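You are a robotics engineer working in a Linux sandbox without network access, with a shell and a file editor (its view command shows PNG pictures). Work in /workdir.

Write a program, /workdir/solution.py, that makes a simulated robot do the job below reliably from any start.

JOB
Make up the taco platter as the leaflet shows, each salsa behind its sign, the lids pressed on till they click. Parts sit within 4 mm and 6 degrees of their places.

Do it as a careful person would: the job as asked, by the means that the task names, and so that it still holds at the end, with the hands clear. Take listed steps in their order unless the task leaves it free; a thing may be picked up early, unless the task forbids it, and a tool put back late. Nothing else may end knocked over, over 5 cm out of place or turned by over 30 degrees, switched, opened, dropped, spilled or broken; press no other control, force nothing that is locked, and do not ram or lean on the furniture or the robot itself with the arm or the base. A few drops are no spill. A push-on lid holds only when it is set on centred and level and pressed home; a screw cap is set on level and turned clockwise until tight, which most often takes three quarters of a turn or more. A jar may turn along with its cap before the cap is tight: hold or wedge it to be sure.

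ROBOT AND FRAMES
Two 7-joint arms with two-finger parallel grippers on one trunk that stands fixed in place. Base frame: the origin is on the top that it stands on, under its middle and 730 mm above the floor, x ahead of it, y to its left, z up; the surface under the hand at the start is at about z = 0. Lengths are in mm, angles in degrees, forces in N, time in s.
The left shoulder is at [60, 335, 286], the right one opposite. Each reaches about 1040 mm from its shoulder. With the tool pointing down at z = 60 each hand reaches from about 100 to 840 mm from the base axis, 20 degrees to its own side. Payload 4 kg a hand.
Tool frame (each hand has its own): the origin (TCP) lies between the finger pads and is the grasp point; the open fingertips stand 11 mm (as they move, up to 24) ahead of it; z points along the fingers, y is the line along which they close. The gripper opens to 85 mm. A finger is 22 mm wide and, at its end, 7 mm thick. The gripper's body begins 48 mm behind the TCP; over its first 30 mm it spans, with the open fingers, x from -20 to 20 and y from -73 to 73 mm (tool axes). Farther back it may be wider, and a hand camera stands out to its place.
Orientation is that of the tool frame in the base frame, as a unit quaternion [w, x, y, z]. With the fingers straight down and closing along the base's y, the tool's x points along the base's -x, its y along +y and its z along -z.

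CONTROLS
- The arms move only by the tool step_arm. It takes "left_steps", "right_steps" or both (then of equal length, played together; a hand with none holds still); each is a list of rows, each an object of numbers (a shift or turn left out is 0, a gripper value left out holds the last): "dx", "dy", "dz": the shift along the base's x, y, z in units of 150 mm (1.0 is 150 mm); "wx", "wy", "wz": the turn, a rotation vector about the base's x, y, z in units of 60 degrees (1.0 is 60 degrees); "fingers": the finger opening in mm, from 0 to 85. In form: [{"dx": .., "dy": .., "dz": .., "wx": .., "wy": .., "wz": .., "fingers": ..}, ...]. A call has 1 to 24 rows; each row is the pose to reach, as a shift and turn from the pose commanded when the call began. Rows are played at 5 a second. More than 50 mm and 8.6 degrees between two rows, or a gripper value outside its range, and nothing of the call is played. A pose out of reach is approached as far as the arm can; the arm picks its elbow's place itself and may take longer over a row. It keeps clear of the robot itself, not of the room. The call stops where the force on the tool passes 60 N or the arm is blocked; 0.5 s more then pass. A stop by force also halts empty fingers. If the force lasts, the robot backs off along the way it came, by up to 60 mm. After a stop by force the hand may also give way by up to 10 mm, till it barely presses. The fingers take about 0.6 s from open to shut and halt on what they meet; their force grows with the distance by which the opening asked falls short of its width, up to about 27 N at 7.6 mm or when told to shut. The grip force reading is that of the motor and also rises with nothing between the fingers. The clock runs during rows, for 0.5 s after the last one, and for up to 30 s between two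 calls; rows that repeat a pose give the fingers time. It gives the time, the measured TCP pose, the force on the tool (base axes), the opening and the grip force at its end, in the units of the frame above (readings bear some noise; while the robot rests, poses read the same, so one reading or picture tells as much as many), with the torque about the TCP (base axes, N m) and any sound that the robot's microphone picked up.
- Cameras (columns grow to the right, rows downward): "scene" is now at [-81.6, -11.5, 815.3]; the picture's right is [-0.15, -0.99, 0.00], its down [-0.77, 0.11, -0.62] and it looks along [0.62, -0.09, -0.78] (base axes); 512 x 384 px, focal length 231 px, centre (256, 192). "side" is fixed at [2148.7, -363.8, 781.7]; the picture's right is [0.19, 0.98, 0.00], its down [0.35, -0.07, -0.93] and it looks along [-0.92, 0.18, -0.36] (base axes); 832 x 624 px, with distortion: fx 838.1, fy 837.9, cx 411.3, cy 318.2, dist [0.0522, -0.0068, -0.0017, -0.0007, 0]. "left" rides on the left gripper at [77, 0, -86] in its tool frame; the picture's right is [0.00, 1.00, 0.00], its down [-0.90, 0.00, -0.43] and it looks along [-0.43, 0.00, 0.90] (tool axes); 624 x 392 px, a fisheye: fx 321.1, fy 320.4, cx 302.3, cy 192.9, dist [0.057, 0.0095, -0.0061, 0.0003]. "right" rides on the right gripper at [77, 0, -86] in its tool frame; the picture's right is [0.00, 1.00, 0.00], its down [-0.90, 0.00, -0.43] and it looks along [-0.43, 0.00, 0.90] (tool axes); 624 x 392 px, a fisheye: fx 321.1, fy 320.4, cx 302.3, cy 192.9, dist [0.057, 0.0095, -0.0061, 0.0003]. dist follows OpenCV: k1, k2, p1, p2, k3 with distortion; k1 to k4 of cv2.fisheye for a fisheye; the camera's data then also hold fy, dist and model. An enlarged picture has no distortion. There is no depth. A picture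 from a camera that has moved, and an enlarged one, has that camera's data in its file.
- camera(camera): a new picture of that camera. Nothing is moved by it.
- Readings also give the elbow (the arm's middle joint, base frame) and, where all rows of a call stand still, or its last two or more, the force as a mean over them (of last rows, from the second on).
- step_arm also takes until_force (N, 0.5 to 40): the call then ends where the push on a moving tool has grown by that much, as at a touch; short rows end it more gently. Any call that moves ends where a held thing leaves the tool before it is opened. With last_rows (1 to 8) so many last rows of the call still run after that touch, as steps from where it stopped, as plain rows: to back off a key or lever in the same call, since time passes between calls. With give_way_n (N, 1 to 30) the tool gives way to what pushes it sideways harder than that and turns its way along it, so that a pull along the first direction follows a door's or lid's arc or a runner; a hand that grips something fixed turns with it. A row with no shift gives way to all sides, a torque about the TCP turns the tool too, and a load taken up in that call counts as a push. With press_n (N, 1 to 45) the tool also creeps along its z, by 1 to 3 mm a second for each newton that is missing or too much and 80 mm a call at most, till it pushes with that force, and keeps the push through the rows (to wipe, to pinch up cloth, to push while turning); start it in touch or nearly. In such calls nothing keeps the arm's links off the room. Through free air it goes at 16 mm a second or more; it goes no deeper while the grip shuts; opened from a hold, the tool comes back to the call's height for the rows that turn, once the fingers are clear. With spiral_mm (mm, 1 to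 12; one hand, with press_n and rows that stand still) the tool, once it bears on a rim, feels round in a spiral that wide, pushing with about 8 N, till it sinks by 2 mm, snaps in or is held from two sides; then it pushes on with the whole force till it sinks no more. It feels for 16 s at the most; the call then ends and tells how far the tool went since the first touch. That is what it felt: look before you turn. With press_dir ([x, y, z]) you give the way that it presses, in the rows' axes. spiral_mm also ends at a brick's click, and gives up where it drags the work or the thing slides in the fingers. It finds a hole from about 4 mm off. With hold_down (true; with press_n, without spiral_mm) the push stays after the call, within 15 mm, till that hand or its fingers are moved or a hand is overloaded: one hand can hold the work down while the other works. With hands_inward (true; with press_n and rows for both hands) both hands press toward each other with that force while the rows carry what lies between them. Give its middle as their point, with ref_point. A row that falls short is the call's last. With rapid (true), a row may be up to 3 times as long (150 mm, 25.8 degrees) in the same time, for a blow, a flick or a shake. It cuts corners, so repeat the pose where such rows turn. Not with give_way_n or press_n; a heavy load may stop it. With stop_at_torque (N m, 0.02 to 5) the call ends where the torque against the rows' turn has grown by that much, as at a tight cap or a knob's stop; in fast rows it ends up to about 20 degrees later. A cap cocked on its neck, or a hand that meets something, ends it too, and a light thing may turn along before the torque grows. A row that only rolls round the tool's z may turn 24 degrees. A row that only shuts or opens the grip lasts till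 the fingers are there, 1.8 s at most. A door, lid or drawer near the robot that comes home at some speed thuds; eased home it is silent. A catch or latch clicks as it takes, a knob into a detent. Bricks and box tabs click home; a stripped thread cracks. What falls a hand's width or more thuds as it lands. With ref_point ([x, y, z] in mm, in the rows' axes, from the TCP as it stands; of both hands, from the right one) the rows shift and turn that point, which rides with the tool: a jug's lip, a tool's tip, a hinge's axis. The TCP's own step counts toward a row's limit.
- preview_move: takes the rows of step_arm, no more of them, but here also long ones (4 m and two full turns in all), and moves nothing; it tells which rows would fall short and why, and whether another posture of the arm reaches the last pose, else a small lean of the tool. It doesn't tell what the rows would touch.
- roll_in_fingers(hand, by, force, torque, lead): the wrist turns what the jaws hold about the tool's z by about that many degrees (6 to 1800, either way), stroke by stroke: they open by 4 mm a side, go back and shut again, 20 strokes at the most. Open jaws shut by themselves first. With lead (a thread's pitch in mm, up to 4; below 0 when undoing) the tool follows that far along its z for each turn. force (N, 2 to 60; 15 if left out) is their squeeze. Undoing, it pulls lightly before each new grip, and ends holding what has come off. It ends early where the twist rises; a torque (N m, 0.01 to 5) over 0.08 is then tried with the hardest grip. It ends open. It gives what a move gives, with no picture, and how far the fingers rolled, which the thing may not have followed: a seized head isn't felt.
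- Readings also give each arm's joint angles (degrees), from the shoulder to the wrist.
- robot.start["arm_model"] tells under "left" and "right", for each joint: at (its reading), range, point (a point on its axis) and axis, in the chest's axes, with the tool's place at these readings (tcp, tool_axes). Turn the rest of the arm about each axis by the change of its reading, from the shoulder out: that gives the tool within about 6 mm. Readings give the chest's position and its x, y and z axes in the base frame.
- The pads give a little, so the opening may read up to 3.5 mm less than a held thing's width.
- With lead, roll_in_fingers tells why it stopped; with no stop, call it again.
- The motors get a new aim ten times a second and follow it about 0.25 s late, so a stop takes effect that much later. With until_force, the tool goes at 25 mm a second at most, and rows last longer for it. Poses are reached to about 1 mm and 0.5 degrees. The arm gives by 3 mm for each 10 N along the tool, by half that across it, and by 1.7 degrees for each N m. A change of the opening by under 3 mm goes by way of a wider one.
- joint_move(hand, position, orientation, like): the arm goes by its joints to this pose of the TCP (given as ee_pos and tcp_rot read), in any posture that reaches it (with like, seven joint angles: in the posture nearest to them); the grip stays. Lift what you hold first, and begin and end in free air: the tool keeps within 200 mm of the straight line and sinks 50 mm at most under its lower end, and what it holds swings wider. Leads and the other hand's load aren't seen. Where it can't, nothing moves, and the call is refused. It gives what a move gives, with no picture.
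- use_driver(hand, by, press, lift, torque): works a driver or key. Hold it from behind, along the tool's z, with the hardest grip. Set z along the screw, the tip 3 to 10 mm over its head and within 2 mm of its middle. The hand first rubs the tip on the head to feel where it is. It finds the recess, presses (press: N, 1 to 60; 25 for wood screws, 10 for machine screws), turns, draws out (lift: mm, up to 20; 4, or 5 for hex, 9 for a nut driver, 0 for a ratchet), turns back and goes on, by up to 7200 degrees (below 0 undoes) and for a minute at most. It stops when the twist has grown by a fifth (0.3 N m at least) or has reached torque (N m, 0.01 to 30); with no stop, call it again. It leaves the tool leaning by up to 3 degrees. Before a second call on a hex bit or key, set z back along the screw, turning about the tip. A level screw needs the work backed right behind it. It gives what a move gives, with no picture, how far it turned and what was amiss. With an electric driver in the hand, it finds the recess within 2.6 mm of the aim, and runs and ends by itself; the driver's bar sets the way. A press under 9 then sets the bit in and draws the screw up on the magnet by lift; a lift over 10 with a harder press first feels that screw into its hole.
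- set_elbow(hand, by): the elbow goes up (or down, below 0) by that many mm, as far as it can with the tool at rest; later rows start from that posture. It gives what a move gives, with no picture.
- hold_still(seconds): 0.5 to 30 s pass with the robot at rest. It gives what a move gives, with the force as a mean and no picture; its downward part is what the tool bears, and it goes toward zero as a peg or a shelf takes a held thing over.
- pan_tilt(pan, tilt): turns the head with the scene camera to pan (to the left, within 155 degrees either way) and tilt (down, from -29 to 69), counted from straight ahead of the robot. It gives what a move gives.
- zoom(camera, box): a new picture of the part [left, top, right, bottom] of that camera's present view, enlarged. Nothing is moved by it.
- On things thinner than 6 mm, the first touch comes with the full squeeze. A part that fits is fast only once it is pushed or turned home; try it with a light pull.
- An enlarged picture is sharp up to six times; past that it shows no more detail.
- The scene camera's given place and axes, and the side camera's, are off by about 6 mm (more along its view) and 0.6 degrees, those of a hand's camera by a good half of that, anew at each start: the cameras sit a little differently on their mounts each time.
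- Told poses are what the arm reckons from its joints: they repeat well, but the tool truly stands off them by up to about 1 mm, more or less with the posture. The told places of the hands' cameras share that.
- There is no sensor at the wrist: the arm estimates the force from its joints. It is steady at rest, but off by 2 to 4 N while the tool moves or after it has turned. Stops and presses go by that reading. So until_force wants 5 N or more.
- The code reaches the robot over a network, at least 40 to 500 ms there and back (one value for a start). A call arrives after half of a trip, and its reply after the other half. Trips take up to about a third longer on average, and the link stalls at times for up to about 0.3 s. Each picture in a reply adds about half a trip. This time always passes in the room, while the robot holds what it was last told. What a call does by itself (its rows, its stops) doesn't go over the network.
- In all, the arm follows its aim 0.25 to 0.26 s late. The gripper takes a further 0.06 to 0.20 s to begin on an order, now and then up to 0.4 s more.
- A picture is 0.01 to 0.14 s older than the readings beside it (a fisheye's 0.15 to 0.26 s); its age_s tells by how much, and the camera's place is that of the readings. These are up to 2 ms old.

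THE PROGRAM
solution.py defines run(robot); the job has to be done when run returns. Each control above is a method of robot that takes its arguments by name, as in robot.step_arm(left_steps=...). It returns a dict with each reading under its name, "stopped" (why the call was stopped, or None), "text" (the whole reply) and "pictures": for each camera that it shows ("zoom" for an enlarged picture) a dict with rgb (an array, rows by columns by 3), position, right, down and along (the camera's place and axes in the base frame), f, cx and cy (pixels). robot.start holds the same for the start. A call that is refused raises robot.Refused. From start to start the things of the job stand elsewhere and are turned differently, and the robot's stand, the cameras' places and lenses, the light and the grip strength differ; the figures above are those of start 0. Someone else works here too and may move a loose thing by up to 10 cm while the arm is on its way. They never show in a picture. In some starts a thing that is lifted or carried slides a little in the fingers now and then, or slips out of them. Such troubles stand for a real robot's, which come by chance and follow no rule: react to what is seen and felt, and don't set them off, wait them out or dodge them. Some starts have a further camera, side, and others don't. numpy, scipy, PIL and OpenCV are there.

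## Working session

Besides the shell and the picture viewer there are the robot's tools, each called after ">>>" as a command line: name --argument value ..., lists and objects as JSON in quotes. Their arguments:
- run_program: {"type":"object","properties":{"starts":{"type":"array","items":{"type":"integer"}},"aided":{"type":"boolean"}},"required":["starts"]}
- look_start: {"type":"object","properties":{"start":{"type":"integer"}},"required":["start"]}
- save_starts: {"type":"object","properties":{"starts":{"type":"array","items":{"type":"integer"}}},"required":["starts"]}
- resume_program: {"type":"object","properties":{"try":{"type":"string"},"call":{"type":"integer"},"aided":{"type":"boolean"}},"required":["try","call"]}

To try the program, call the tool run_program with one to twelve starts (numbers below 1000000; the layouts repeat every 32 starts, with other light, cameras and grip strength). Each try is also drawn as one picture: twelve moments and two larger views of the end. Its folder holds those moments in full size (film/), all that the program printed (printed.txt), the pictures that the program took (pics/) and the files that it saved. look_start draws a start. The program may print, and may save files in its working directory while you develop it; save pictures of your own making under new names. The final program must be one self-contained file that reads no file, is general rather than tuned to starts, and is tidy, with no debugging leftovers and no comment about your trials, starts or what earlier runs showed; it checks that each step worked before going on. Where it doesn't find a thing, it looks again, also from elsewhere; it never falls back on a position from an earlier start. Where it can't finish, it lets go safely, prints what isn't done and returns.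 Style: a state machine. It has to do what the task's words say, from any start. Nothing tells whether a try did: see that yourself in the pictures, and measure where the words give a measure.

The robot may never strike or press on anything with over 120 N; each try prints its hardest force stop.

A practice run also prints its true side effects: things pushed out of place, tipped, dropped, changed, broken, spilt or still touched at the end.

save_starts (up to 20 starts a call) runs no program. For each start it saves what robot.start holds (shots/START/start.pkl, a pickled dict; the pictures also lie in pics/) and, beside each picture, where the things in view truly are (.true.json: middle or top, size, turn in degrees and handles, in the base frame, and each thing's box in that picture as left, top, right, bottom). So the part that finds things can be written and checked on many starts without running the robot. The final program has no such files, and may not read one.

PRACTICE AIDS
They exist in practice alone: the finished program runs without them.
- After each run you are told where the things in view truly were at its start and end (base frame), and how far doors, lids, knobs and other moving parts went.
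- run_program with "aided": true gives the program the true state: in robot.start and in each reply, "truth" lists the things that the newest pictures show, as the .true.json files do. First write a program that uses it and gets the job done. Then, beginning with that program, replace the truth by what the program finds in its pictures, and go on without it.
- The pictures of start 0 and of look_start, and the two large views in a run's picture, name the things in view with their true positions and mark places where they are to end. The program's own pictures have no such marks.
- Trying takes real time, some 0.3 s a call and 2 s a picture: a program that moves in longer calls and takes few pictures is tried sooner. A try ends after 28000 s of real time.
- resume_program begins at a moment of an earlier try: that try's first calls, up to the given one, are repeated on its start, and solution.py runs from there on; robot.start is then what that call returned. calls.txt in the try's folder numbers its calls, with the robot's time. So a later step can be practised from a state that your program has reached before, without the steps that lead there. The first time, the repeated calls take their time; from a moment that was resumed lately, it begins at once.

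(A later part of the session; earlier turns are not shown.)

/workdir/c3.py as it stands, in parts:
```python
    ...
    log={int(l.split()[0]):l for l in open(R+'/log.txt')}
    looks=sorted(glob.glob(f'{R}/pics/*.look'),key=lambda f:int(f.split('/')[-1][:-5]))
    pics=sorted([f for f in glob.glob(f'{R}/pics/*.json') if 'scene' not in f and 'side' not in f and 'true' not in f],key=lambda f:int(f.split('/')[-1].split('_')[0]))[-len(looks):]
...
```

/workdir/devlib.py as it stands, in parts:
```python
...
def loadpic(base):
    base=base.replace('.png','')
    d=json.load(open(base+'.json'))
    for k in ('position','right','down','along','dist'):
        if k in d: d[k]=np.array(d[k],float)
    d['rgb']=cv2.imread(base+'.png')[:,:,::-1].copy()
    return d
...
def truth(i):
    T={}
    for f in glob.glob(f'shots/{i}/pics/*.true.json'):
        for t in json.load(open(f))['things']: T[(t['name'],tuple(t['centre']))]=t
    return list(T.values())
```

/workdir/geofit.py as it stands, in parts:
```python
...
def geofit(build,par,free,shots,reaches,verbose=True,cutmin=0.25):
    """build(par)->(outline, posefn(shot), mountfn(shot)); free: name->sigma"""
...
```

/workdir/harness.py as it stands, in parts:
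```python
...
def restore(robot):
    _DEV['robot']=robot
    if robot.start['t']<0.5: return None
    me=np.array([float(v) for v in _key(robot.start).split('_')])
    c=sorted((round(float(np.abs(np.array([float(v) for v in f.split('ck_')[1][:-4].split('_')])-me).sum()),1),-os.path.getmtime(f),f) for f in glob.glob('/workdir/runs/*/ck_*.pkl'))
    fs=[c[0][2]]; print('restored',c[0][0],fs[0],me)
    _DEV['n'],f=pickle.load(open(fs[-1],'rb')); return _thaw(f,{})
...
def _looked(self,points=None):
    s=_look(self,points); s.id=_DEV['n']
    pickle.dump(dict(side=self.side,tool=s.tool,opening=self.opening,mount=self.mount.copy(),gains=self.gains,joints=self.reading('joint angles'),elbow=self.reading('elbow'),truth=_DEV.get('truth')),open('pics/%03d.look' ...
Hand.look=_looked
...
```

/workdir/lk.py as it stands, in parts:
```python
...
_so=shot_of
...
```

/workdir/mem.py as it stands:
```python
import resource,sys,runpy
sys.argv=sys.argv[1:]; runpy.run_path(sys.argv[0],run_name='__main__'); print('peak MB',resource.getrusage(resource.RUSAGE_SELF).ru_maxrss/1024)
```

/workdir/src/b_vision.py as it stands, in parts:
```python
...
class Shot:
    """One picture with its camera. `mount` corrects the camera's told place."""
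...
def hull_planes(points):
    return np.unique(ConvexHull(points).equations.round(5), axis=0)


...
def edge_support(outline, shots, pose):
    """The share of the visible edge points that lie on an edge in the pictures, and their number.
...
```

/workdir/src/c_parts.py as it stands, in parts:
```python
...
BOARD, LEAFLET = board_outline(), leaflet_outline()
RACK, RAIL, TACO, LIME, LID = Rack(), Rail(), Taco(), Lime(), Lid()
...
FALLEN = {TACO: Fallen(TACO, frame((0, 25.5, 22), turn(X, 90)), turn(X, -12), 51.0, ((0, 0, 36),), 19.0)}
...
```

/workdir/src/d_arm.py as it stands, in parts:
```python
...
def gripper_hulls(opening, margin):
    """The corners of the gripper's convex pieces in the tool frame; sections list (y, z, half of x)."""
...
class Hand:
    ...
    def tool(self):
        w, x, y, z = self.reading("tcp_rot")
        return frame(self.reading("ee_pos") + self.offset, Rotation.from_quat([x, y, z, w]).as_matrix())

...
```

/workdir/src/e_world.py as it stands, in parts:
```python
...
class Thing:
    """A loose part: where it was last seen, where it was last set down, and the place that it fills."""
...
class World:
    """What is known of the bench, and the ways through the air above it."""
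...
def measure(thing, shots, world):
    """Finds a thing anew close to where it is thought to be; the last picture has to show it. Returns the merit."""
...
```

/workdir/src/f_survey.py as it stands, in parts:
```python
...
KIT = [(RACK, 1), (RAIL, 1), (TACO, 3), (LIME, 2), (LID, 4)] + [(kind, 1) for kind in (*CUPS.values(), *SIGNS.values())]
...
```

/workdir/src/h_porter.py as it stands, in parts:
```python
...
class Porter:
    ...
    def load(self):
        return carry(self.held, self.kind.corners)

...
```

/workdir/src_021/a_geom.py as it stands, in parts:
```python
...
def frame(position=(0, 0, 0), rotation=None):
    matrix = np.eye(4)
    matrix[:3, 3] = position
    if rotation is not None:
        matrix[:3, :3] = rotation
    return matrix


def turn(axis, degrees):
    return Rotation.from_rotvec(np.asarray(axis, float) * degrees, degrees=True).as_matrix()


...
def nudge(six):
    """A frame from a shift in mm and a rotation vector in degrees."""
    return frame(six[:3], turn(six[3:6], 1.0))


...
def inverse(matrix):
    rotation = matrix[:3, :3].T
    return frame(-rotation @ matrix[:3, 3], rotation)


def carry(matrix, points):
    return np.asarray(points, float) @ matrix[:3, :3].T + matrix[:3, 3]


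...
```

```bash
cd /workdir; cat > c4.py <<'E'
from lk import *
from devlib import truth
def raw(R,i):
    s=_so(R,i,False) if False else None
def shots(R,side):
    looks=sorted(glob.glob(f'{R}/pics/*.look'),key=lambda f:int(f.split('/')[-1][:-5]))
    pics=sorted([f for f in glob.glob(f'{R}/pics/*.png') if 'scene' not in f and 'side' not in f],key=lambda f:int(f.split('/')[-1].split('_')[0]))[-len(looks):]
    out=[]
    st=Shot(loadpic(glob.glob(f'{R}/pics/000_{side}.png')[0])) if glob.glob(f'{R}/pics/000_{side}.png') else None
    for l,p in zip(looks,pics):
        d=pickle.load(open(l,'rb'))
        if d['side']!=side: continue
        s=Shot(loadpic(p),d['mount'],d['gains']); s.tool=d['tool']; s.id=int(l.split('/')[-1][:-5]); s.opening=d['opening']; s.raw=s.told.copy(); out.append(s)
    c=np.median([(inverse(s.tool)@s.told)[:3,3] for s in out],0)
    for s in out:
        s.told[:3,3]=carry(s.tool,c); s.f0=s.focal.copy()
        s.blinds=[hull_planes(carry(s.tool,h)) for h in gripper_hulls(s.opening+3.4,1.2)]
    return out
if __name__=='__main__':
  for R in sys.argv[1:]:
    T=[t for t in truth(int(R.split('start')[1])%32) if 'board' in t['name']][0]
    for side in('left','right'):
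        S=shots(R,side)
        def build(p):
            for s in S: s.focal=s.f0*(1+p['f']/100)
            b=frame((T['centre'][0]+p['x'],T['centre'][1]+p['y'],28+p['z']),turn(Z,p['yaw'])); m=nudge(np.array([p[k] for k in 'abcdeg']))
            return BOARD,lambda s:b,lambda s:m
        base=dict(x=8,y=8,yaw=2,a=4,b=4,c=6,d=.6,e=.6,g=.6)
        for name,sub,free in(('4',S[:4],base),('all',S,base),('all+z',S,dict(base,z=3)),('all+f',S,dict(base,f=2)),('all+fz',S,dict(base,f=2,z=3))):
            p=dict.fromkeys(list(base)+['f','z'],0.0)
            import geofit as G
            # finite differences need the focal to be set by build before each evaluation
            p,o,pf=geofit(build,p,free,sub,(10,8,6,5,4,3,2,2,1.2,1,0.8),verbose=False)
            print(R[-2:],side,name.ljust(6),' '.join('%s %.2f'%kv for kv in p.items()),[round(edge_support(BOARD,[s],pf(s))[0],2) for s in S])
E
python c4.py runs/024_*
```

```text
38 left 4      x 2.24 y 0.46 yaw 0.36 a 3.58 b -2.07 c 7.24 d -0.11 e -0.39 g -0.40 f 0.00 z 0.00 [0.92, 0.52, 0.78, 0.86, 0.07, 0.26, 0.04, 0.2, 0.35]
38 left all    x 2.28 y 0.28 yaw 0.28 a 4.04 b -2.09 c 7.32 d -0.09 e -0.45 g -0.38 f 0.00 z 0.00 [0.87, 0.57, 0.78, 0.85, 0.8, 0.42, 0.69, 0.63, 0.35]
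38 left all+z  x 1.78 y 0.07 yaw 0.17 a 4.47 b -0.99 c 4.74 d -0.07 e -0.53 g -0.28 f 0.00 z 2.96 [0.87, 0.5, 0.8, 0.75, 0.83, 0.61, 0.83, 0.67, 0.53]
38 left all+f  x 2.30 y 0.27 yaw 0.28 a 4.15 b -2.41 c 7.90 d -0.16 e -0.47 g -0.37 f -0.29 z 0.00 [0.88, 0.53, 0.82, 0.84, 0.83, 0.4, 0.69, 0.67, 0.36]
38 left all+fz x 1.94 y 0.16 yaw 0.20 a 4.68 b -1.34 c 4.82 d -0.15 e -0.61 g -0.32 f -0.50 z 3.83 [0.78, 0.43, 0.93, 0.64, 0.87, 0.6, 0.87, 0.82, 0.65]
38 right 4      x 0.57 y 0.99 yaw 0.20 a 0.86 b 0.02 c 1.99 d 0.11 e 0.04 g -0.28 f 0.00 z 0.00 [0.98, 0.94, 0.97, 0.59, 0.47, 0.24, 0.18, 0.47, 0.49]
38 right all    x 0.48 y 0.87 yaw 0.19 a 0.49 b 0.82 c 2.22 d 0.21 e 0.07 g -0.30 f 0.00 z 0.00 [0.97, 0.88, 0.91, 0.68, 0.82, 0.32, 0.68, 0.95, 0.98]
38 right all+z  x 0.50 y 0.85 yaw 0.17 a 0.58 b 0.77 c 2.56 d 0.22 e 0.06 g -0.29 f 0.00 z -0.33 [0.97, 0.86, 0.9, 0.68, 0.81, 0.35, 0.68, 0.95, 0.98]
38 right all+f  x 0.49 y 0.88 yaw 0.19 a 0.49 b 0.75 c 2.53 d 0.20 e 0.07 g -0.30 f -0.14 z 0.00 [0.97, 0.88, 0.91, 0.64, 0.82, 0.32, 0.67, 0.95, 0.98]
38 right all+fz x 0.52 y 0.86 yaw 0.18 a 0.56 b 0.67 c 2.88 d 0.20 e 0.06 g -0.29 f -0.15 z -0.34 [0.97, 0.86, 0.9, 0.64, 0.8, 0.34, 0.67, 0.95, 0.98]
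44 left 4      x 0.12 y 0.77 yaw 0.20 a 2.26 b -2.17 c -9.56 d -0.03 e 0.16 g 0.10 f 0.00 z 0.00 [0.95, 0.86, 0.99, 0.93, 0.15, 0.1, 0.07, 0.18, 0.12]
44 left all    x 0.01 y 0.31 yaw 0.09 a 1.93 b -1.75 c -9.53 d -0.00 e 0.21 g 0.25 f 0.00 z 0.00 [0.82, 0.76, 0.99, 0.94, 0.91, 0.79, 0.97, 0.97, 0.63]
44 left all+z  x -0.05 y 0.28 yaw 0.07 a 1.98 b -1.68 c -9.85 d -0.01 e 0.20 g 0.27 f 0.00 z 0.37 [0.81, 0.78, 0.99, 0.94, 0.91, 0.8, 0.98, 0.97, 0.6]
44 left all+f  x 0.00 y 0.30 yaw 0.08 a 1.95 b -1.81 c -9.34 d -0.02 e 0.21 g 0.26 f -0.08 z 0.00 [0.82, 0.74, 0.99, 0.93, 0.91, 0.81, 0.97, 0.97, 0.63]
44 left all+fz x -0.04 y 0.27 yaw 0.07 a 1.99 b -1.74 c -9.67 d -0.02 e 0.20 g 0.27 f -0.07 z 0.34 [0.81, 0.77, 0.99, 0.93, 0.91, 0.81, 0.98, 0.96, 0.61]
44 right 4      x 0.81 y 0.99 yaw -0.03 a -2.86 b -2.62 c -1.02 d -0.00 e -0.17 g -0.02 f 0.00 z 0.00 [0.97, 0.91, 0.95, 0.94, 0.1, 0.03, 0.05, 0.08, 0.08]
44 right all    x 0.54 y 0.89 yaw 0.04 a -3.07 b -2.80 c -0.96 d -0.05 e -0.14 g -0.09 f 0.00 z 0.00 [0.97, 0.92, 0.88, 0.9, 0.85, 0.94, 0.94, 0.89, 0.96]
44 right all+z  x 0.58 y 0.85 yaw 0.03 a -2.98 b -2.87 c -0.46 d -0.04 e -0.15 g -0.08 f 0.00 z -0.53 [0.97, 0.92, 0.86, 0.89, 0.86, 0.94, 0.94, 0.89, 0.97]
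44 right all+f  x 0.52 y 0.87 yaw 0.02 a -3.02 b -2.71 c -1.31 d -0.04 e -0.15 g -0.07 f 0.16 z 0.00 [0.97, 0.91, 0.88, 0.93, 0.87, 0.93, 0.95, 0.88, 0.96]
44 right all+fz x 0.56 y 0.85 yaw 0.02 a -2.96 b -2.78 c -0.82 d -0.03 e -0.16 g -0.07 f 0.12 z -0.45 [0.97, 0.92, 0.87, 0.91, 0.88, 0.93, 0.95, 0.89, 0.97]
45 left 4      x 0.01 y -0.55 yaw -0.05 a 2.31 b 3.36 c 7.65 d 0.20 e 0.01 g 0.35 f 0.00 z 0.00 [0.95, 0.98, 0.96, 0.91, 0.06, 0.03, 0.01, 0.18, 0.07]
45 left all    x 0.02 y -0.44 yaw -0.00 a 2.11 b 3.07 c 7.68 d 0.16 e 0.03 g 0.31 f 0.00 z 0.00 [0.95, 0.96, 0.94, 0.92, 0.87, 0.88, 0.95, 0.98, 0.97]
45 left all+z  x 0.21 y -0.32 yaw 0.06 a 1.96 b 2.88 c 8.46 d 0.19 e 0.06 g 0.27 f 0.00 z -0.92 [0.95, 0.97, 0.96, 0.91, 0.89, 0.92, 0.84, 0.98, 0.98]
45 left all+f  x 0.00 y -0.43 yaw 0.00 a 2.12 b 3.13 c 7.44 d 0.17 e 0.03 g 0.31 f 0.11 z 0.00 [0.95, 0.95, 0.94, 0.92, 0.88, 0.88, 0.94, 0.98, 0.97]
45 left all+fz x 0.20 y -0.33 yaw 0.06 a 1.97 b 2.92 c 8.29 d 0.19 e 0.06 g 0.27 f 0.06 z -0.88 [0.95, 0.97, 0.96, 0.91, 0.89, 0.92, 0.83, 0.98, 0.98]
45 right 4      x -0.47 y 0.04 yaw 0.25 a -5.37 b -0.03 c -0.95 d -0.15 e 0.00 g -0.10 f 0.00 z 0.00 [0.97, 0.95, 0.98, 0.97, 0.12, 0.2, 0.05, 0.07, 0.07]
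45 right all    x -0.40 y -0.18 yaw 0.19 a -5.01 b -0.66 c -1.09 d -0.26 e -0.04 g -0.06 f 0.00 z 0.00 [0.99, 0.92, 0.97, 0.97, 0.91, 0.8, 0.95, 0.96, 0.99]
45 right all+z  x -0.28 y -0.26 yaw 0.15 a -4.74 b -0.94 c 0.32 d -0.21 e -0.08 g -0.05 f 0.00 z -1.54 [0.99, 0.94, 0.99, 0.92, 0.93, 0.95, 0.93, 0.97, 0.99]
45 right all+f  x -0.41 y -0.21 yaw 0.16 a -4.91 b -0.58 c -1.63 d -0.24 e -0.05 g -0.04 f 0.22 z 0.00 [0.98, 0.92, 0.97, 0.98, 0.91, 0.85, 0.95, 0.97, 0.98]
45 right all+fz x -0.30 y -0.27 yaw 0.13 a -4.72 b -0.86 c -0.14 d -0.20 e -0.08 g -0.03 f 0.17 z -1.48 [0.98, 0.94, 0.99, 0.94, 0.92, 0.96, 0.91, 0.98, 0.98]
```

```bash
cd /workdir; cp -r src src_023; cat > lk.py <<'E'
from geofit import *
import functools
np.set_printoptions(suppress=True,precision=2,linewidth=200)
_kk=lambda k:(k.name+'F'*isinstance(k,Fallen),k.colour)
KINDS={_kk(k):k for k in [k for k,_ in KIT]+list(FALLEN.values())}
@functools.cache
def index(run):
    looks=sorted(glob.glob(f'{run}/pics/*.look'),key=lambda f:int(f.split('/')[-1][:-5]))
    pics=sorted([f for f in glob.glob(f'{run}/pics/*.png') if 'scene' not in f and 'side' not in f],key=lambda f:int(f.split('/')[-1].split('_')[0]))[-len(looks):]
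    return {int(l.split('/')[-1][:-5]):(l,p) for l,p in zip(looks,pics)}
@functools.cache
def cams(run):
    out={}
    def walk(f):
        if isinstance(f,tuple) and f and f[0]=='O' and f[1]=='Hand': out[f[3]['side'][1]]=f[3]['camera_in_tool'][1]
        if isinstance(f,dict): f=list(f.values())
        if isinstance(f,(tuple,list)):
            for v in f: walk(v)
    walk(pickle.load(open(glob.glob(run+'/ck_*.pkl')[0],'rb'))); return out
def shot_of(run,i,blinds=True):
    l,p=index(run)[i]; d=pickle.load(open(l,'rb'))
    s=Shot(loadpic(p),d['mount'],d['gains']); s.tool=d['tool']; s.id=i; s.opening=d['opening']; s.side=d['side']; s.truth=d['truth']
    assert abs(np.linalg.norm(s.told[:3,3]-s.tool[:3,3])-115.4)<6,(l,p)
    s.told=d['told'] if 'told' in d else s.tool@cams(run)[s.side]
    if blinds: s.blinds=[hull_planes(carry(s.tool,h)) for h in gripper_hulls(s.opening+3.4,1.2)]
    return s
def world_of(run,f):
    k,pose,seat,ids,board,things=pickle.load(open(f,'rb'))
    w=World(board); w.things=[Thing(KINDS[a],p) for a,p in things]; t=Thing(KINDS[k],pose); t.seat=seat; w.things.append(t)
    return w,t,[shot_of(run,i) for i in ids]
def versus(thing,s):
    T=[t for t in s.truth or [] if thing.kind.name in t['name'] and (thing.kind.colour or '') in t['name']]
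    if not T: return None
    t=min(T,key=lambda t:np.linalg.norm(np.array(t['centre'])-thing.middle)); p=Thing(thing.kind,thing.pose); p.restore()
    return thing.middle-t['centre'],p.tilt,t['tilt']
E
cat > m1.py <<'E'
from lk import *
import time
bad=n=0; t0=time.time(); E=[]
for run in sys.argv[1:]:
    for f in sorted(glob.glob(run+'/in*_m*.pkl')):
        w,t,S=world_of(run,f)
        if len(S)<2 and t.seat is None: continue
        if t.kind is LID: continue
        try: m=measure(t,S,w)
        except Setback: m=-9
        v=versus(t,S[-1]); n+=1
        if v is None: continue
        E.append(np.r_[v[0],v[1]-v[2]])
        if m<0.1 or abs(v[0][2])>2.5 or np.linalg.norm(v[0][:2])>3.5 or abs(v[1]-v[2])>3:
            bad+=1; print(run[-2:],S[-1].id,len(S),t.kind.title,'m %.2f'%m,v[0].round(1),'tilt %.1f/%s'%v[1:])
print(bad,'of',n,'median',np.median(np.abs(E),0),round(time.time()-t0),'s')
E
sed -i "s/dict(side=self.side,tool=s.tool,/dict(side=self.side,tool=s.tool,told=s.told.copy(),/" harness.py
python m1.py runs/023_start{38,35,62,50}
```

```text
38 238 1 orange cup m 0.63 [ 5.  -2.3  1.1] tilt 0.1/0
38 263 1 white cup m 0.69 [ 4.  -1.7  0.1] tilt 0.2/0
38 426 2 red sign m 0.31 [ 1.3  2.1 -4.5] tilt 1.0/0
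38 442 1 red sign m 0.28 [ 6.  -0.8 -0.3] tilt 1.6/9
38 447 2 green sign m 0.10 [ -2.6   2.2 -12. ] tilt 0.0/0
38 450 2 green sign m 0.22 [-1.8  0.5 -9.4] tilt 0.5/0
38 490 2 orange sign m 0.32 [ 0.8  1.9 -6.7] tilt 0.8/0
38 508 1 orange sign m 0.54 [-1.9 -2.  -0. ] tilt 0.0/9
38 511 2 orange sign m 0.42 [-1.9 -2.4  0.1] tilt 0.0/9
38 546 1 red sign m 0.44 [-2.2 -1.9  0. ] tilt 0.0/9
38 552 1 red sign m 0.53 [-2.2 -2.7 -0.1] tilt 0.0/9
38 555 2 red sign m 0.29 [-1.6 -2.9 -0.4] tilt 0.0/9
38 580 1 white sign m 0.46 [ 3.  -1.1  2.2] tilt 6.9/0
35 453 1 white sign m 0.02 [  1. -23.   0.] tilt 0.0/0
35 461 1 white sign m -9.00 [ 0.1  0.5 -0. ] tilt 0.8/0
35 471 1 white sign m -9.00 [ 0.2  0.2 -0. ] tilt 1.1/0
35 481 1 white sign m 0.08 [  0.4 -23.2   0. ] tilt 0.0/0
50 127 2 rack m 0.06 [-0.6 -0.2 -2.3] tilt 12.1/12
50 332 2 orange cup m -9.00 [-0.4 -1.1 -0.3] tilt 84.3/83
50 407 2 orange cup m -9.00 [-0.3 -0.9 -0.2] tilt 83.8/83
50 439 2 orange cup m -9.00 [-0.2 -0.9 -0.9] tilt 83.9/83
50 492 2 orange cup m -9.00 [-0.3 -0.6 -0.4] tilt 83.6/83
50 526 2 orange cup m -9.00 [-0.6 -0.5 -0.6] tilt 84.0/83
50 579 2 orange cup m -9.00 [-0.3 -0.9 -0.4] tilt 83.8/83
24 of 184 median [1.08 0.5  0.33 0.18] 45 s
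```

```bash
cd /workdir; ls; wc -l src/*.py; cat src/a_geom.py src/b_vision.py
```

```text
build.py
c1.py
c2.py
c3.py
c4.py
cmp.py
devlib.py
devworld.py
e1.py
e2.py
e3.py
edit.py
g1.py
g2.py
g3.py
g4.py
g5.py
g6.py
g7.py
geofit.py
harness.py
l1.py
l2.py
l3.py
lk.py
m1.py
mem.py
montage.py
p1.py
par_board.pkl
pics
probe_lib.py
runs
s1.py
s2.py
s3.py
s4.py
s5.py
sh.py
shots
solution.py
src
src_021
src_023
start0
t_cal.py
t_fine.py
t_jm.py
t_job.py
t_lid.py
t_place.py
t_settle.py
t_survey.py
view
    93 src/a_geom.py
   404 src/b_vision.py
   311 src/c_parts.py
   266 src/d_arm.py
   318 src/e_world.py
   151 src/f_survey.py
   135 src/g_grips.py
   216 src/h_porter.py
   270 src/i_job.py
  2164 total
import collections
import contextlib
import copy
import enum
import heapq
import itertools

import cv2
import numpy as np
from scipy.optimize import linear_sum_assignment
from scipy.spatial import ConvexHull
from scipy.spatial.transform import Rotation

X, Y, Z = np.eye(3)


# ---------------------------------------------------------------- rigid frames

def frame(position=(0, 0, 0), rotation=None):
    matrix = np.eye(4)
    matrix[:3, 3] = position
    if rotation is not None:
        matrix[:3, :3] = rotation
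    return matrix


def turn(axis, degrees):
    return Rotation.from_rotvec(np.asarray(axis, float) * degrees, degrees=True).as_matrix()


def turn_between(a, b):
    """The smallest rotation that takes direction a to direction b."""
    return turn(unit(np.cross(unit(a), unit(b))), angle_between(a, b))


def nudge(six):
    """A frame from a shift in mm and a rotation vector in degrees."""
    return frame(six[:3], turn(six[3:6], 1.0))


def rotation_vector(rotation):
    return Rotation.from_matrix(rotation).as_rotvec(degrees=True)


def step_between(a, b):
    """The shift and the turn, along the base's axes, that take one frame to another."""
    return np.r_[b[:3, 3] - a[:3, 3], rotation_vector(b[:3, :3] @ a[:3, :3].T)]


def stepped(matrix, step):
    return frame(matrix[:3, 3] + step[:3], turn(step[3:], 1.0) @ matrix[:3, :3])


def inverse(matrix):
    rotation = matrix[:3, :3].T
    return frame(-rotation @ matrix[:3, 3], rotation)


def carry(matrix, points):
    return np.asarray(points, float) @ matrix[:3, :3].T + matrix[:3, 3]


def shifted(matrix, shift):
    return frame(matrix[:3, 3] + shift, matrix[:3, :3])


def unit(vector):
    vector = np.asarray(vector, float)
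    return vector / (np.linalg.norm(vector, axis=-1, keepdims=True) + 1e-12)


def azimuth(vector):
    return float(np.degrees(np.arctan2(vector[1], vector[0])))


def angle_between(a, b):
    return float(np.degrees(np.arccos(np.clip(unit(a) @ unit(b), -1, 1))))


def angle_apart(a, b):
    return float(np.linalg.norm(rotation_vector(a[:3, :3] @ b[:3, :3].T)))


def wrapped(degrees, period=360.0):
    return (degrees + period / 2) % period - period / 2


def spin(degrees):
    return frame(rotation=turn(Z, degrees))


def heading(degrees):
    return turn(Z, degrees) @ X


# ---------------------------------------------------------------- pictures and edge models

class Shot:
    """One picture with its camera. `mount` corrects the camera's told place."""

    def __init__(self, picture, mount=None, gains=1.0):
        self.rgb = np.asarray(picture["rgb"], np.float32) * np.float32(gains)
        self.ceiling = 240 * np.float32(gains)
        axes = np.column_stack([picture["right"], picture["down"], picture["along"]])
        self.told = frame(picture["position"], Rotation.from_matrix(axes).as_matrix())
        self.mount = np.eye(4) if mount is None else mount
        self.focal = np.array([picture["f"], picture.get("fy", picture["f"])], float)
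        self.centre = np.array([picture["cx"], picture["cy"]], float) - 0.5
        self.fisheye = np.array(picture["dist"], float) if picture.get("model") == "fisheye" else None
        self.size = np.array(self.rgb.shape[1::-1])
        self.blinds = []
        self._blurred = {}

    @property
    def camera(self):
        return self.told @ self.mount

    def pixels(self, local):
        """Pixels of points given in the camera's own frame."""
        if self.fisheye is None:
            flat = local[..., :2] / np.maximum(local[..., 2:], 1.0)
        else:
            radius = np.hypot(local[..., 0], local[..., 1]) + 1e-9
            theta = np.arctan2(radius, local[..., 2])
            theta = theta * np.polyval(np.r_[self.fisheye[::-1], 1.0], np.minimum(theta, 1.3) ** 2)
            flat = local[..., :2] * (theta / radius)[..., None]
        return flat * self.focal + self.centre

    def project(self, points):
        return self.pixels(carry(inverse(self.camera), points))

    def rays(self, pixels):
        flat = (np.asarray(pixels, float) - self.centre) / self.focal
        if self.fisheye is not None:
            bent = np.linalg.norm(flat, axis=-1, keepdims=True) + 1e-9
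            theta = bent
            for _ in range(6):
                theta = bent / np.polyval(np.r_[self.fisheye[::-1], 1.0], theta ** 2)
            flat = flat * np.tan(theta) / bent
        local = np.concatenate([flat, np.ones_like(flat[..., :1])], -1)
        return unit(local) @ self.camera[:3, :3].T

    def on_level(self, pixels, height):
        rays, eye = self.rays(pixels), self.camera[:3, 3]
        return eye + rays * ((height - eye[2]) / np.minimum(rays[..., 2:], -1e-3))

    def burnt(self, rgb):
        """Which of the picture's colours have a channel at the camera's limit."""
        return np.any(rgb >= self.ceiling, axis=-1)

    def holds(self, pixels, margin=3):
        return np.all((pixels >= margin) & (pixels <= self.size - 1 - margin), axis=-1)

    def sample(self, pixels, blur=0.0):
        blur = 0.0 if blur < 0.5 else 2.0 ** (round(2 * np.log2(blur)) / 2)
        if blur not in self._blurred:
            self._blurred[blur] = cv2.GaussianBlur(self.rgb, (0, 0), blur) if blur else self.rgb
        grid = np.asarray(pixels, np.float32).reshape(len(pixels), -1, 2)
        colours = cv2.remap(self._blurred[blur], grid, None, cv2.INTER_LINEAR, borderMode=cv2.BORDER_REPLICATE)
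        return colours.reshape(pixels.shape[:-1] + (3,))


def hidden_by(planes, eye, points, slack=0.3):
    """Which points lie behind a convex solid, given as outward planes, as seen from the eye."""
    at_eye = planes[:, :3] @ eye + planes[:, 3] + slack
    slope = (points - eye) @ planes[:, :3].T
    crossing = -at_eye / np.where(np.abs(slope) < 1e-9, 1e-9, slope)
    enter = np.where(slope < 0, crossing, 0.0).max(axis=1)
    leave = np.where(slope >= 0, crossing, 1.0).min(axis=1)
    return enter < leave


def hull_planes(points):
    return np.unique(ConvexHull(points).equations.round(5), axis=0)


EITHER, BOTH, ONE = range(3)


class Outline:
    """Points on the edges of a rigid thing, each with the two faces that meet there.

    A `tint` is a colour weighting that is greater on the `inward` side of the edge; without one any
    contrast counts. An edge shows while EITHER face is toward the eye, or as its `rule` says: while
    BOTH are, or just ONE as on a silhouette. It can be counted on only while the line of sight is at
    least `faint` degrees off the thing's z.
    """
    FIELDS = ("point", "along", "face_a", "face_b", "inward", "tint", "rule", "faint")

    def __init__(self):
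        for name in self.FIELDS:
            setattr(self, name, np.zeros((0, 3)))
        self.solids, self.patches, self.origin = [], [], np.eye(4)

    def add(self, point, along, face_a=Z, face_b=None, inward=0.0, tint=0.0, rule=EITHER, faint=0.0):
        face_b = face_a if face_b is None else face_b
        for name, value in zip(self.FIELDS, (point, unit(along), face_a, face_b, inward, tint, rule, faint)):
            setattr(self, name, np.vstack([getattr(self, name), np.broadcast_to(value, np.shape(point))]))

    def line(self, start, end, count, *faces, **looks):
        start, end = np.array(start, float), np.array(end, float)
        steps = (np.arange(count)[:, None] + 0.75) / (count + 0.5)
        self.add(start + steps * (end - start), end - start, *faces, **looks)

    def circle(self, centre, radius, count, face=Z, wall=None, inward=(-1, 0), **looks):
        """A level circle; `wall`, the normal of the second face at it, and `inward` are (radial, upward)."""
        out = spokes(count)
        wall = None if wall is None else wall[0] * out + wall[1] * Z
        self.add(centre + radius * out, np.cross(Z, out), face, wall, inward[0] * out + inward[1] * Z, **looks)

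    def lathe(self, profile, centre=(0, 0, 0), sides=48, **looks):
        """The silhouette of a body of revolution; the profile runs upward as (radius, height)."""
        out, half = spokes(sides), 180.0 / sides
        for (r0, z0), (r1, z1) in zip(profile, profile[1:]):
            normal = unit((z1 - z0) * out - (r1 - r0) * Z)
            self.add(centre + (r0 + r1) / 2 * out + (z0 + z1) / 2 * Z, (r1 - r0) * out + (z1 - z0) * Z,
                     normal @ turn(Z, half), normal @ turn(Z, -half), inward=-normal, rule=ONE, **looks)

    def solid(self, corners):
        self.solids.append(hull_planes(np.array(corners, float)))

    def patch(self, points, face, colour):
        """Points of a face that should show in the named colour; a face of zero shows from all sides."""
        self.patches.append((np.array(points, float), np.array(face, float), colour))

    def coloured(self, eye):
        """The points of each patch that face an eye given in the thing's own frame, with their colour."""
        return [(points[unit(eye - points) @ face >= 0.15 * face.any()], colour) for points, face, colour in self.patches]

    def move(self, matrix):
        self.point, self.origin = carry(matrix, self.point), matrix
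        for name in ("along", "face_a", "face_b", "inward"):
            setattr(self, name, getattr(self, name) @ matrix[:3, :3].T)
        self.solids = [planes @ inverse(matrix) for planes in self.solids]
        self.patches = [(carry(matrix, points), matrix[:3, :3] @ face, colour) for points, face, colour in self.patches]

    def squashed(self, factor):
        """The same outline, narrower along y."""
        shape = copy.copy(self)
        shape.point = self.point * (1, factor, 1)
        return shape

    def distinct(self, eye, index):
        return abs(unit(eye - self.origin[:3, 3]) @ self.origin[:3, 2]) <= np.cos(np.radians(self.faint[index, 0]))

    def showing(self, eye):
        """Indices of the edge points that face an eye given in the thing's own frame."""
        sight = unit(eye - self.point)
        a, b = np.sum(sight * self.face_a, 1), np.sum(sight * self.face_b, 1)
        shown = np.choose(self.rule[:, 0].astype(int), (np.maximum(a, b) > 0.08, np.minimum(a, b) > 0, a * b < 0))
        shown &= np.abs(np.sum(sight * self.along, 1)) < 0.96
        index = np.flatnonzero(shown)
        for planes in self.solids:
            index = index[~hidden_by(planes, eye, self.point[index])]
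        return index


def spokes(count):
    angles = (np.arange(count) + 0.5) * 2 * np.pi / count
    return np.column_stack([np.cos(angles), np.sin(angles), np.zeros(count)])


def find_edges(shot, outline, pose, reach):
    """Looks across each visible edge point, `reach` mm either way, for the edge in the picture.

    Returns the points' indices, the pixels found, the normals scaled from pixels to mm, and the
    contrast at each.
    """
    camera = shot.camera
    index = outline.showing(carry(inverse(pose), camera[:3, 3]))
    world = carry(pose, outline.point[index])
    keep = unblocked(shot, world)
    index, world = index[keep], world[keep]
    if len(index) == 0:
        return index, np.zeros((0, 2)), np.zeros((0, 2)), np.zeros(0)
    rotation = pose[:3, :3].T
    pixels = shot.project(world)
    tangent = unit(shot.project(world + 0.1 * outline.along[index] @ rotation) - pixels)
    normal = tangent @ np.array([[0, 1.0], [-1.0, 0]])
    inward = shot.project(world + 0.1 * outline.inward[index] @ rotation) - pixels
    normal *= np.where(np.sum(inward * normal, 1) < 0, -1.0, 1.0)[:, None]
    across = unit(np.cross(world - camera[:3, 3], outline.along[index] @ rotation))
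    scale = np.abs(np.sum((shot.project(world + 0.1 * across) - pixels) * normal, 1)) * 10 + 1e-3
    step = max(0.7, reach * np.median(scale) / 12)
    offsets = np.arange(-15, 16) * step
    grid = (pixels[:, None, None] + offsets[:, None, None] * normal[:, None, None]
            + np.arange(-2, 3)[:, None] * max(step, 1.3) * tangent[:, None, None])
    profile = shot.sample(grid, max(0.6 * step, 0.7)).mean(axis=2)
    lag = 2 if step < 1.0 else 1
    slope = (profile[:, 2 + lag:29 + lag] - profile[:, 2 - lag:29 - lag]) * (3.0 / (2 * lag * min(step, 1.5)))
    tint = outline.tint[index]
    contrast = np.where(np.any(tint != 0, axis=1)[:, None], np.einsum("nlc,nc->nl", slope, tint),
                        np.linalg.norm(slope, axis=2) / np.sqrt(3))
    middle = contrast[:, 1:-1]
    peak = (middle >= contrast[:, :-2]) & (middle > contrast[:, 2:]) & (middle > 0)
    distance = offsets[3:-3] / np.maximum(reach * scale, 2.5)[:, None]
    merit = np.sqrt(np.maximum(middle, 0)) * peak * np.exp(-distance ** 2)
    best = np.argmax(merit, axis=1) + 1
    rows = np.arange(len(index))
    before, at, after = (contrast[rows, best + k] for k in (-1, 0, 1))
    fraction = np.clip(0.5 * (after - before) / np.maximum(2 * at - before - after, 1e-6), -0.5, 0.5)
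    found = pixels + normal * (offsets[best + 2] + fraction * step)[:, None]
    return index, found, normal / scale[:, None], np.where(merit.max(axis=1) > 0, at, 0.0)


def unblocked(shot, points):
    """Which points of the room are inside the picture and not behind anything known."""
    free = shot.holds(shot.project(points), 5)
    for planes in shot.blinds:
        free &= ~hidden_by(planes, shot.camera[:3, 3], points)
    return free


def fit(outline, shots, start, spread, reaches, axes=np.eye(3), mount_spread=None):
    """Refines a pose until the outline lies on the pictures' edges.

    `spread` is how far it may stray from `start`: three shifts and three turns along `axes`. With a
    `mount_spread` the camera mount that the shots share is refined as well.
    """
    sigma = np.array(list(spread) + list(mount_spread or ()), float)
    first_mount = shots[0].mount.copy()

    def pose_of(values):
        return frame(start[:3, 3] + axes @ values[:3], turn(axes @ values[3:6], 1.0) @ start[:3, :3])

    def mount_of(values):
        return first_mount @ nudge(values[6:])

    def gaps(values, matches):
        pose, mount = pose_of(values), mount_of(values) if mount_spread else None
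        parts = []
        for shot, (index, found, normal, _) in zip(shots, matches):
            camera = shot.camera if mount is None else shot.told @ mount
            parts.append(np.sum((shot.pixels(carry(inverse(camera) @ pose, outline.point[index])) - found) * normal, 1))
        return np.concatenate(parts)

    values = np.zeros(len(sigma))
    for reach in reaches:
        matches = [find_edges(shot, outline, pose_of(values), reach) for shot in shots]
        contrast = np.concatenate([match[3] for match in matches])
        if len(contrast) < 8:
            break
        gap = gaps(values, matches)
        slopes = np.column_stack([(gaps(values + 0.02 * unit_step, matches) - gap) / 0.02
                                  for unit_step in np.eye(len(sigma))])
        cut = max(0.3, 0.4 * reach)
        change = np.zeros(len(sigma))
        for round_ in range(7):
            wide = cut * (2.0 if round_ < 2 else 1.0)
            weight = contrast ** 2 / (contrast ** 2 + 64) / (1 + ((gap + slopes @ change) / wide) ** 2) ** 2
            weight /= (2 * cut) ** 2
            change = -np.linalg.solve(slopes.T @ (slopes * weight[:, None]) + np.diag(sigma ** -2),
                                      slopes.T @ (weight * gap) + values / sigma ** 2)
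        values = values + change
        if mount_spread:
            shots[0].mount[:] = mount_of(values)
    return pose_of(values)


def edge_support(outline, shots, pose):
    """The share of the visible edge points that lie on an edge in the pictures, and their number.

    Edges of each direction weigh about the same, so that one long line does not make a match.
    Overexposed faces bleed over their edges, which are therefore allowed more play.
    """
    hits, weights = [], []
    for shot in shots:
        matches = find_edges(shot, outline, pose, 1.5)
        sure = outline.distinct(carry(inverse(pose), shot.camera[:3, 3]), matches[0])
        index, found, normal, contrast = (part[sure] for part in matches)
        gap = np.abs(np.sum((shot.project(carry(pose, outline.point[index])) - found) * normal, 1))
        tolerance = np.maximum(0.6, 1.1 * np.linalg.norm(normal, axis=1))
        if len(index):
            beside = found[:, None] + unit(normal)[:, None] * np.array([[-3.0], [3.0]])
            tolerance *= 1 + 0.7 * shot.burnt(shot.sample(beside)).any(axis=1)
        hits.extend(np.exp(-(gap / tolerance) ** 4) * contrast ** 2 / (contrast ** 2 + 36))
        weights.extend(1 / (8 + ((unit(normal) @ unit(normal).T) ** 8).sum(1)))
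    return (float(np.average(hits, weights=weights)) if hits else 0.0), len(hits)


# Each colour as boxes of hue (degrees), saturation and value, with the mat's grey at 0.5.
COLOURS = {
    "red": [((-25, 13), (0.25, 1), (0.1, 3)), ((-25, 10), (0.14, 1), (0.7, 3))],
    "orange": [((17, 42), (0.6, 1), (0.3, 3)), ((22, 38), (0.38, 1), (0.62, 3)), ((15, 34), (0.2, 1), (0.8, 3))],
    "green": [((77, 130), (0.25, 1), (0.1, 3)), ((77, 130), (0.15, 1), (0.65, 3))],
    "white": [((-180, 180), (0, 0.22), (0.58, 3))],
    "glare": [((-180, 180), (0, 0.2), (0.8, 3))],
    "pale": [((-180, 180), (0, 0.3), (0.25, 3))],
    "black": [((-180, 180), (0, 0.3), (0, 0.42))],
    "wood": [((10, 32), (0.2, 0.8), (0.2, 0.85))],
    "lime": [((56, 77), (0.25, 0.75), (0.35, 3))],
    "shell": [((28, 60), (0.14, 0.6), (0.25, 3))],
    "filling": [((-20, 125), (0.25, 1), (0, 3))],
}


def has_colour(rgb, name):
    hsv = cv2.cvtColor(np.float32(rgb).reshape(1, -1, 3) / 255, cv2.COLOR_RGB2HSV)[0]
    hsv[:, 0] = wrapped(hsv[:, 0])
    inside = [np.all((hsv >= low) & (hsv <= high), axis=1) for low, high in np.array(COLOURS[name]).transpose(0, 2, 1)]
    return np.any(inside, axis=0).reshape(np.shape(rgb)[:-1])


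def colour_support(outline, shots, pose):
    """The share of the visible patch points that have their colour, glare counting little; 1 where none shows."""
    hits, weights = [], []
    for shot in shots:
        for points, colour in outline.coloured(carry(inverse(pose), shot.camera[:3, 3])):
            world = carry(pose, points)
            world = world[unblocked(shot, world)] if len(world) else world
            if len(world):
                rgb = shot.sample(shot.project(world), 1.0)
                hit = has_colour(rgb, colour)
                hits.extend(hit)
                weights.extend(np.where(~hit & (has_colour(rgb, "glare") | shot.burnt(rgb)), 0.15, 1.0))
    return float(np.average(hits, weights=weights)) if hits else 1.0


class Plan:
    """A picture redrawn from straight above on a level, for searching it with an outline."""
    CELL = 3
    BINS = 16

    def __init__(self, shot, centre, half, level):
        self.shot, self.low, self.level, self.eye = shot, centre[:2] - half, level, shot.camera[:3, 3]
        self.cells = np.ceil(np.full(2, 2.0) * half / self.CELL).astype(int)
        x, y = np.meshgrid(*(self.low[k] + np.arange(self.cells[k] * self.CELL) - 1 for k in (0, 1)), indexing="ij")
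        pixels = shot.project(np.stack([x, y, np.full_like(x, level)], -1))
        fineness = shot.focal[0] / (self.eye[2] - level)
        self.rgb = cv2.GaussianBlur(shot.sample(pixels, 0.4 * fineness), (0, 0), 0.8)
        self.seen = shot.holds(pixels)
        self._strength = {}

    def strength(self, tint):
        """For each direction of an edge's normal, how clearly each cell holds such an edge."""
        if tint not in self._strength:
            grey = self.rgb @ np.float32(tint if any(tint) else (1 / 3, 1 / 3, 1 / 3))
            gx, gy = (cv2.Sobel(grey, cv2.CV_32F, k, 1 - k) / 8 for k in (0, 1))
            size = np.hypot(gx, gy) + 1e-6
            weight = self.seen * size / (size + 3.0)
            maps = []
            for direction in spokes(self.BINS) @ turn(Z, 180 / self.BINS):
                match = (gx * np.float32(direction[0]) + gy * np.float32(direction[1])) / size
                maps.append(self.pooled(cv2.pow(np.maximum(match, 0) if any(tint) else np.abs(match), 8) * weight))
            maps = np.array(maps)
            self._strength[tint] = maps - 0.6 * np.roll(maps, self.BINS // 4, axis=0)
        return self._strength[tint]

    def pooled(self, fine):
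        return cv2.resize(cv2.dilate(np.float32(fine), np.ones((4, 4), np.uint8)), tuple(self.cells[::-1]),
                          interpolation=cv2.INTER_AREA)

    def evidence(self, cue, point, pad, maps):
        """For each cell, how well a cue shows at a point offset from it: a colour's name, or (tint, direction)."""
        rise = 8 * round(point[2] / 8)
        if cue in COLOURS and cue not in maps:
            maps[cue] = self.pooled(has_colour(self.rgb, cue) & self.seen)
        if (cue, rise) not in maps:
            flat = maps[cue] if cue in COLOURS else self.strength(cue[0])[cue[1]]
            scale = (self.eye[2] - self.level) / (self.eye[2] - self.level - rise)
            nadir = ((self.eye[:2] - self.low) / self.CELL)[::-1]
            warp = np.column_stack([scale * np.eye(2), nadir * (1 - scale) - pad * scale])
            maps[cue, rise] = cv2.warpAffine(flat, warp, tuple(self.cells[::-1] + 2 * pad),
                                             flags=cv2.INTER_LINEAR | cv2.WARP_INVERSE_MAP)
        i, j = np.round(point[:2] / self.CELL).astype(int) + pad
        return maps[cue, rise][i:i + self.cells[0], j:j + self.cells[1]]

    def scores(self, outline, attitudes):
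        """For each cell, the best score of an outline there and the attitude that has it."""
        pad = int(np.linalg.norm(outline.point, axis=1).max() / self.CELL) + 12
        best, choice, maps = np.full(self.cells, -1.0, np.float32), np.zeros(self.cells, int), {}
        for number, attitude in enumerate(attitudes):
            eye = carry(inverse(attitude), 2000 * Z)
            index = outline.showing(eye)
            index = index[outline.distinct(eye, index)]
            index = index[np.linspace(0, len(index) - 1, min(len(index), 110)).astype(int)]
            normals = np.cross(Z, outline.along[index] @ attitude[:3, :3].T)
            normals[np.sum(normals * (outline.inward[index] @ attitude[:3, :3].T), 1) < 0] *= -1
            bins = np.round(np.arctan2(normals[:, 1], normals[:, 0]) * self.BINS / (2 * np.pi)).astype(int) % self.BINS
            edges = list(zip(zip(map(tuple, outline.tint[index]), bins), carry(attitude, outline.point[index])))
            colours = [(colour, point) for points, colour in outline.coloured(eye) for point in carry(attitude, points)]
            total = sum(self.evidence(cue, point, pad, maps) for cue, point in edges) / len(edges)
            if colours:
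                total *= 0.2 + 0.8 * sum(self.evidence(cue, point, pad, maps) for cue, point in colours) / len(colours)
            choice[total > best] = number
            best = np.maximum(best, total)
        return best, choice

    def search(self, outline, attitudes, apart):
        """Yields (score, shot, pose) for the likeliest places of an outline in attitudes that rest on z = 0."""
        best, choice = self.scores(outline, attitudes)
        least = max(0.06, 0.3 * best.max())
        while best.max() > least:
            cell = np.array(np.unravel_index(np.argmax(best), best.shape))
            place = np.r_[self.low + cell * self.CELL, self.level]
            yield best.max(), self.shot, shifted(attitudes[choice[tuple(cell)]], place)
            cv2.circle(best, (int(cell[1]), int(cell[0])), int(apart / self.CELL), -1.0, -1)
```

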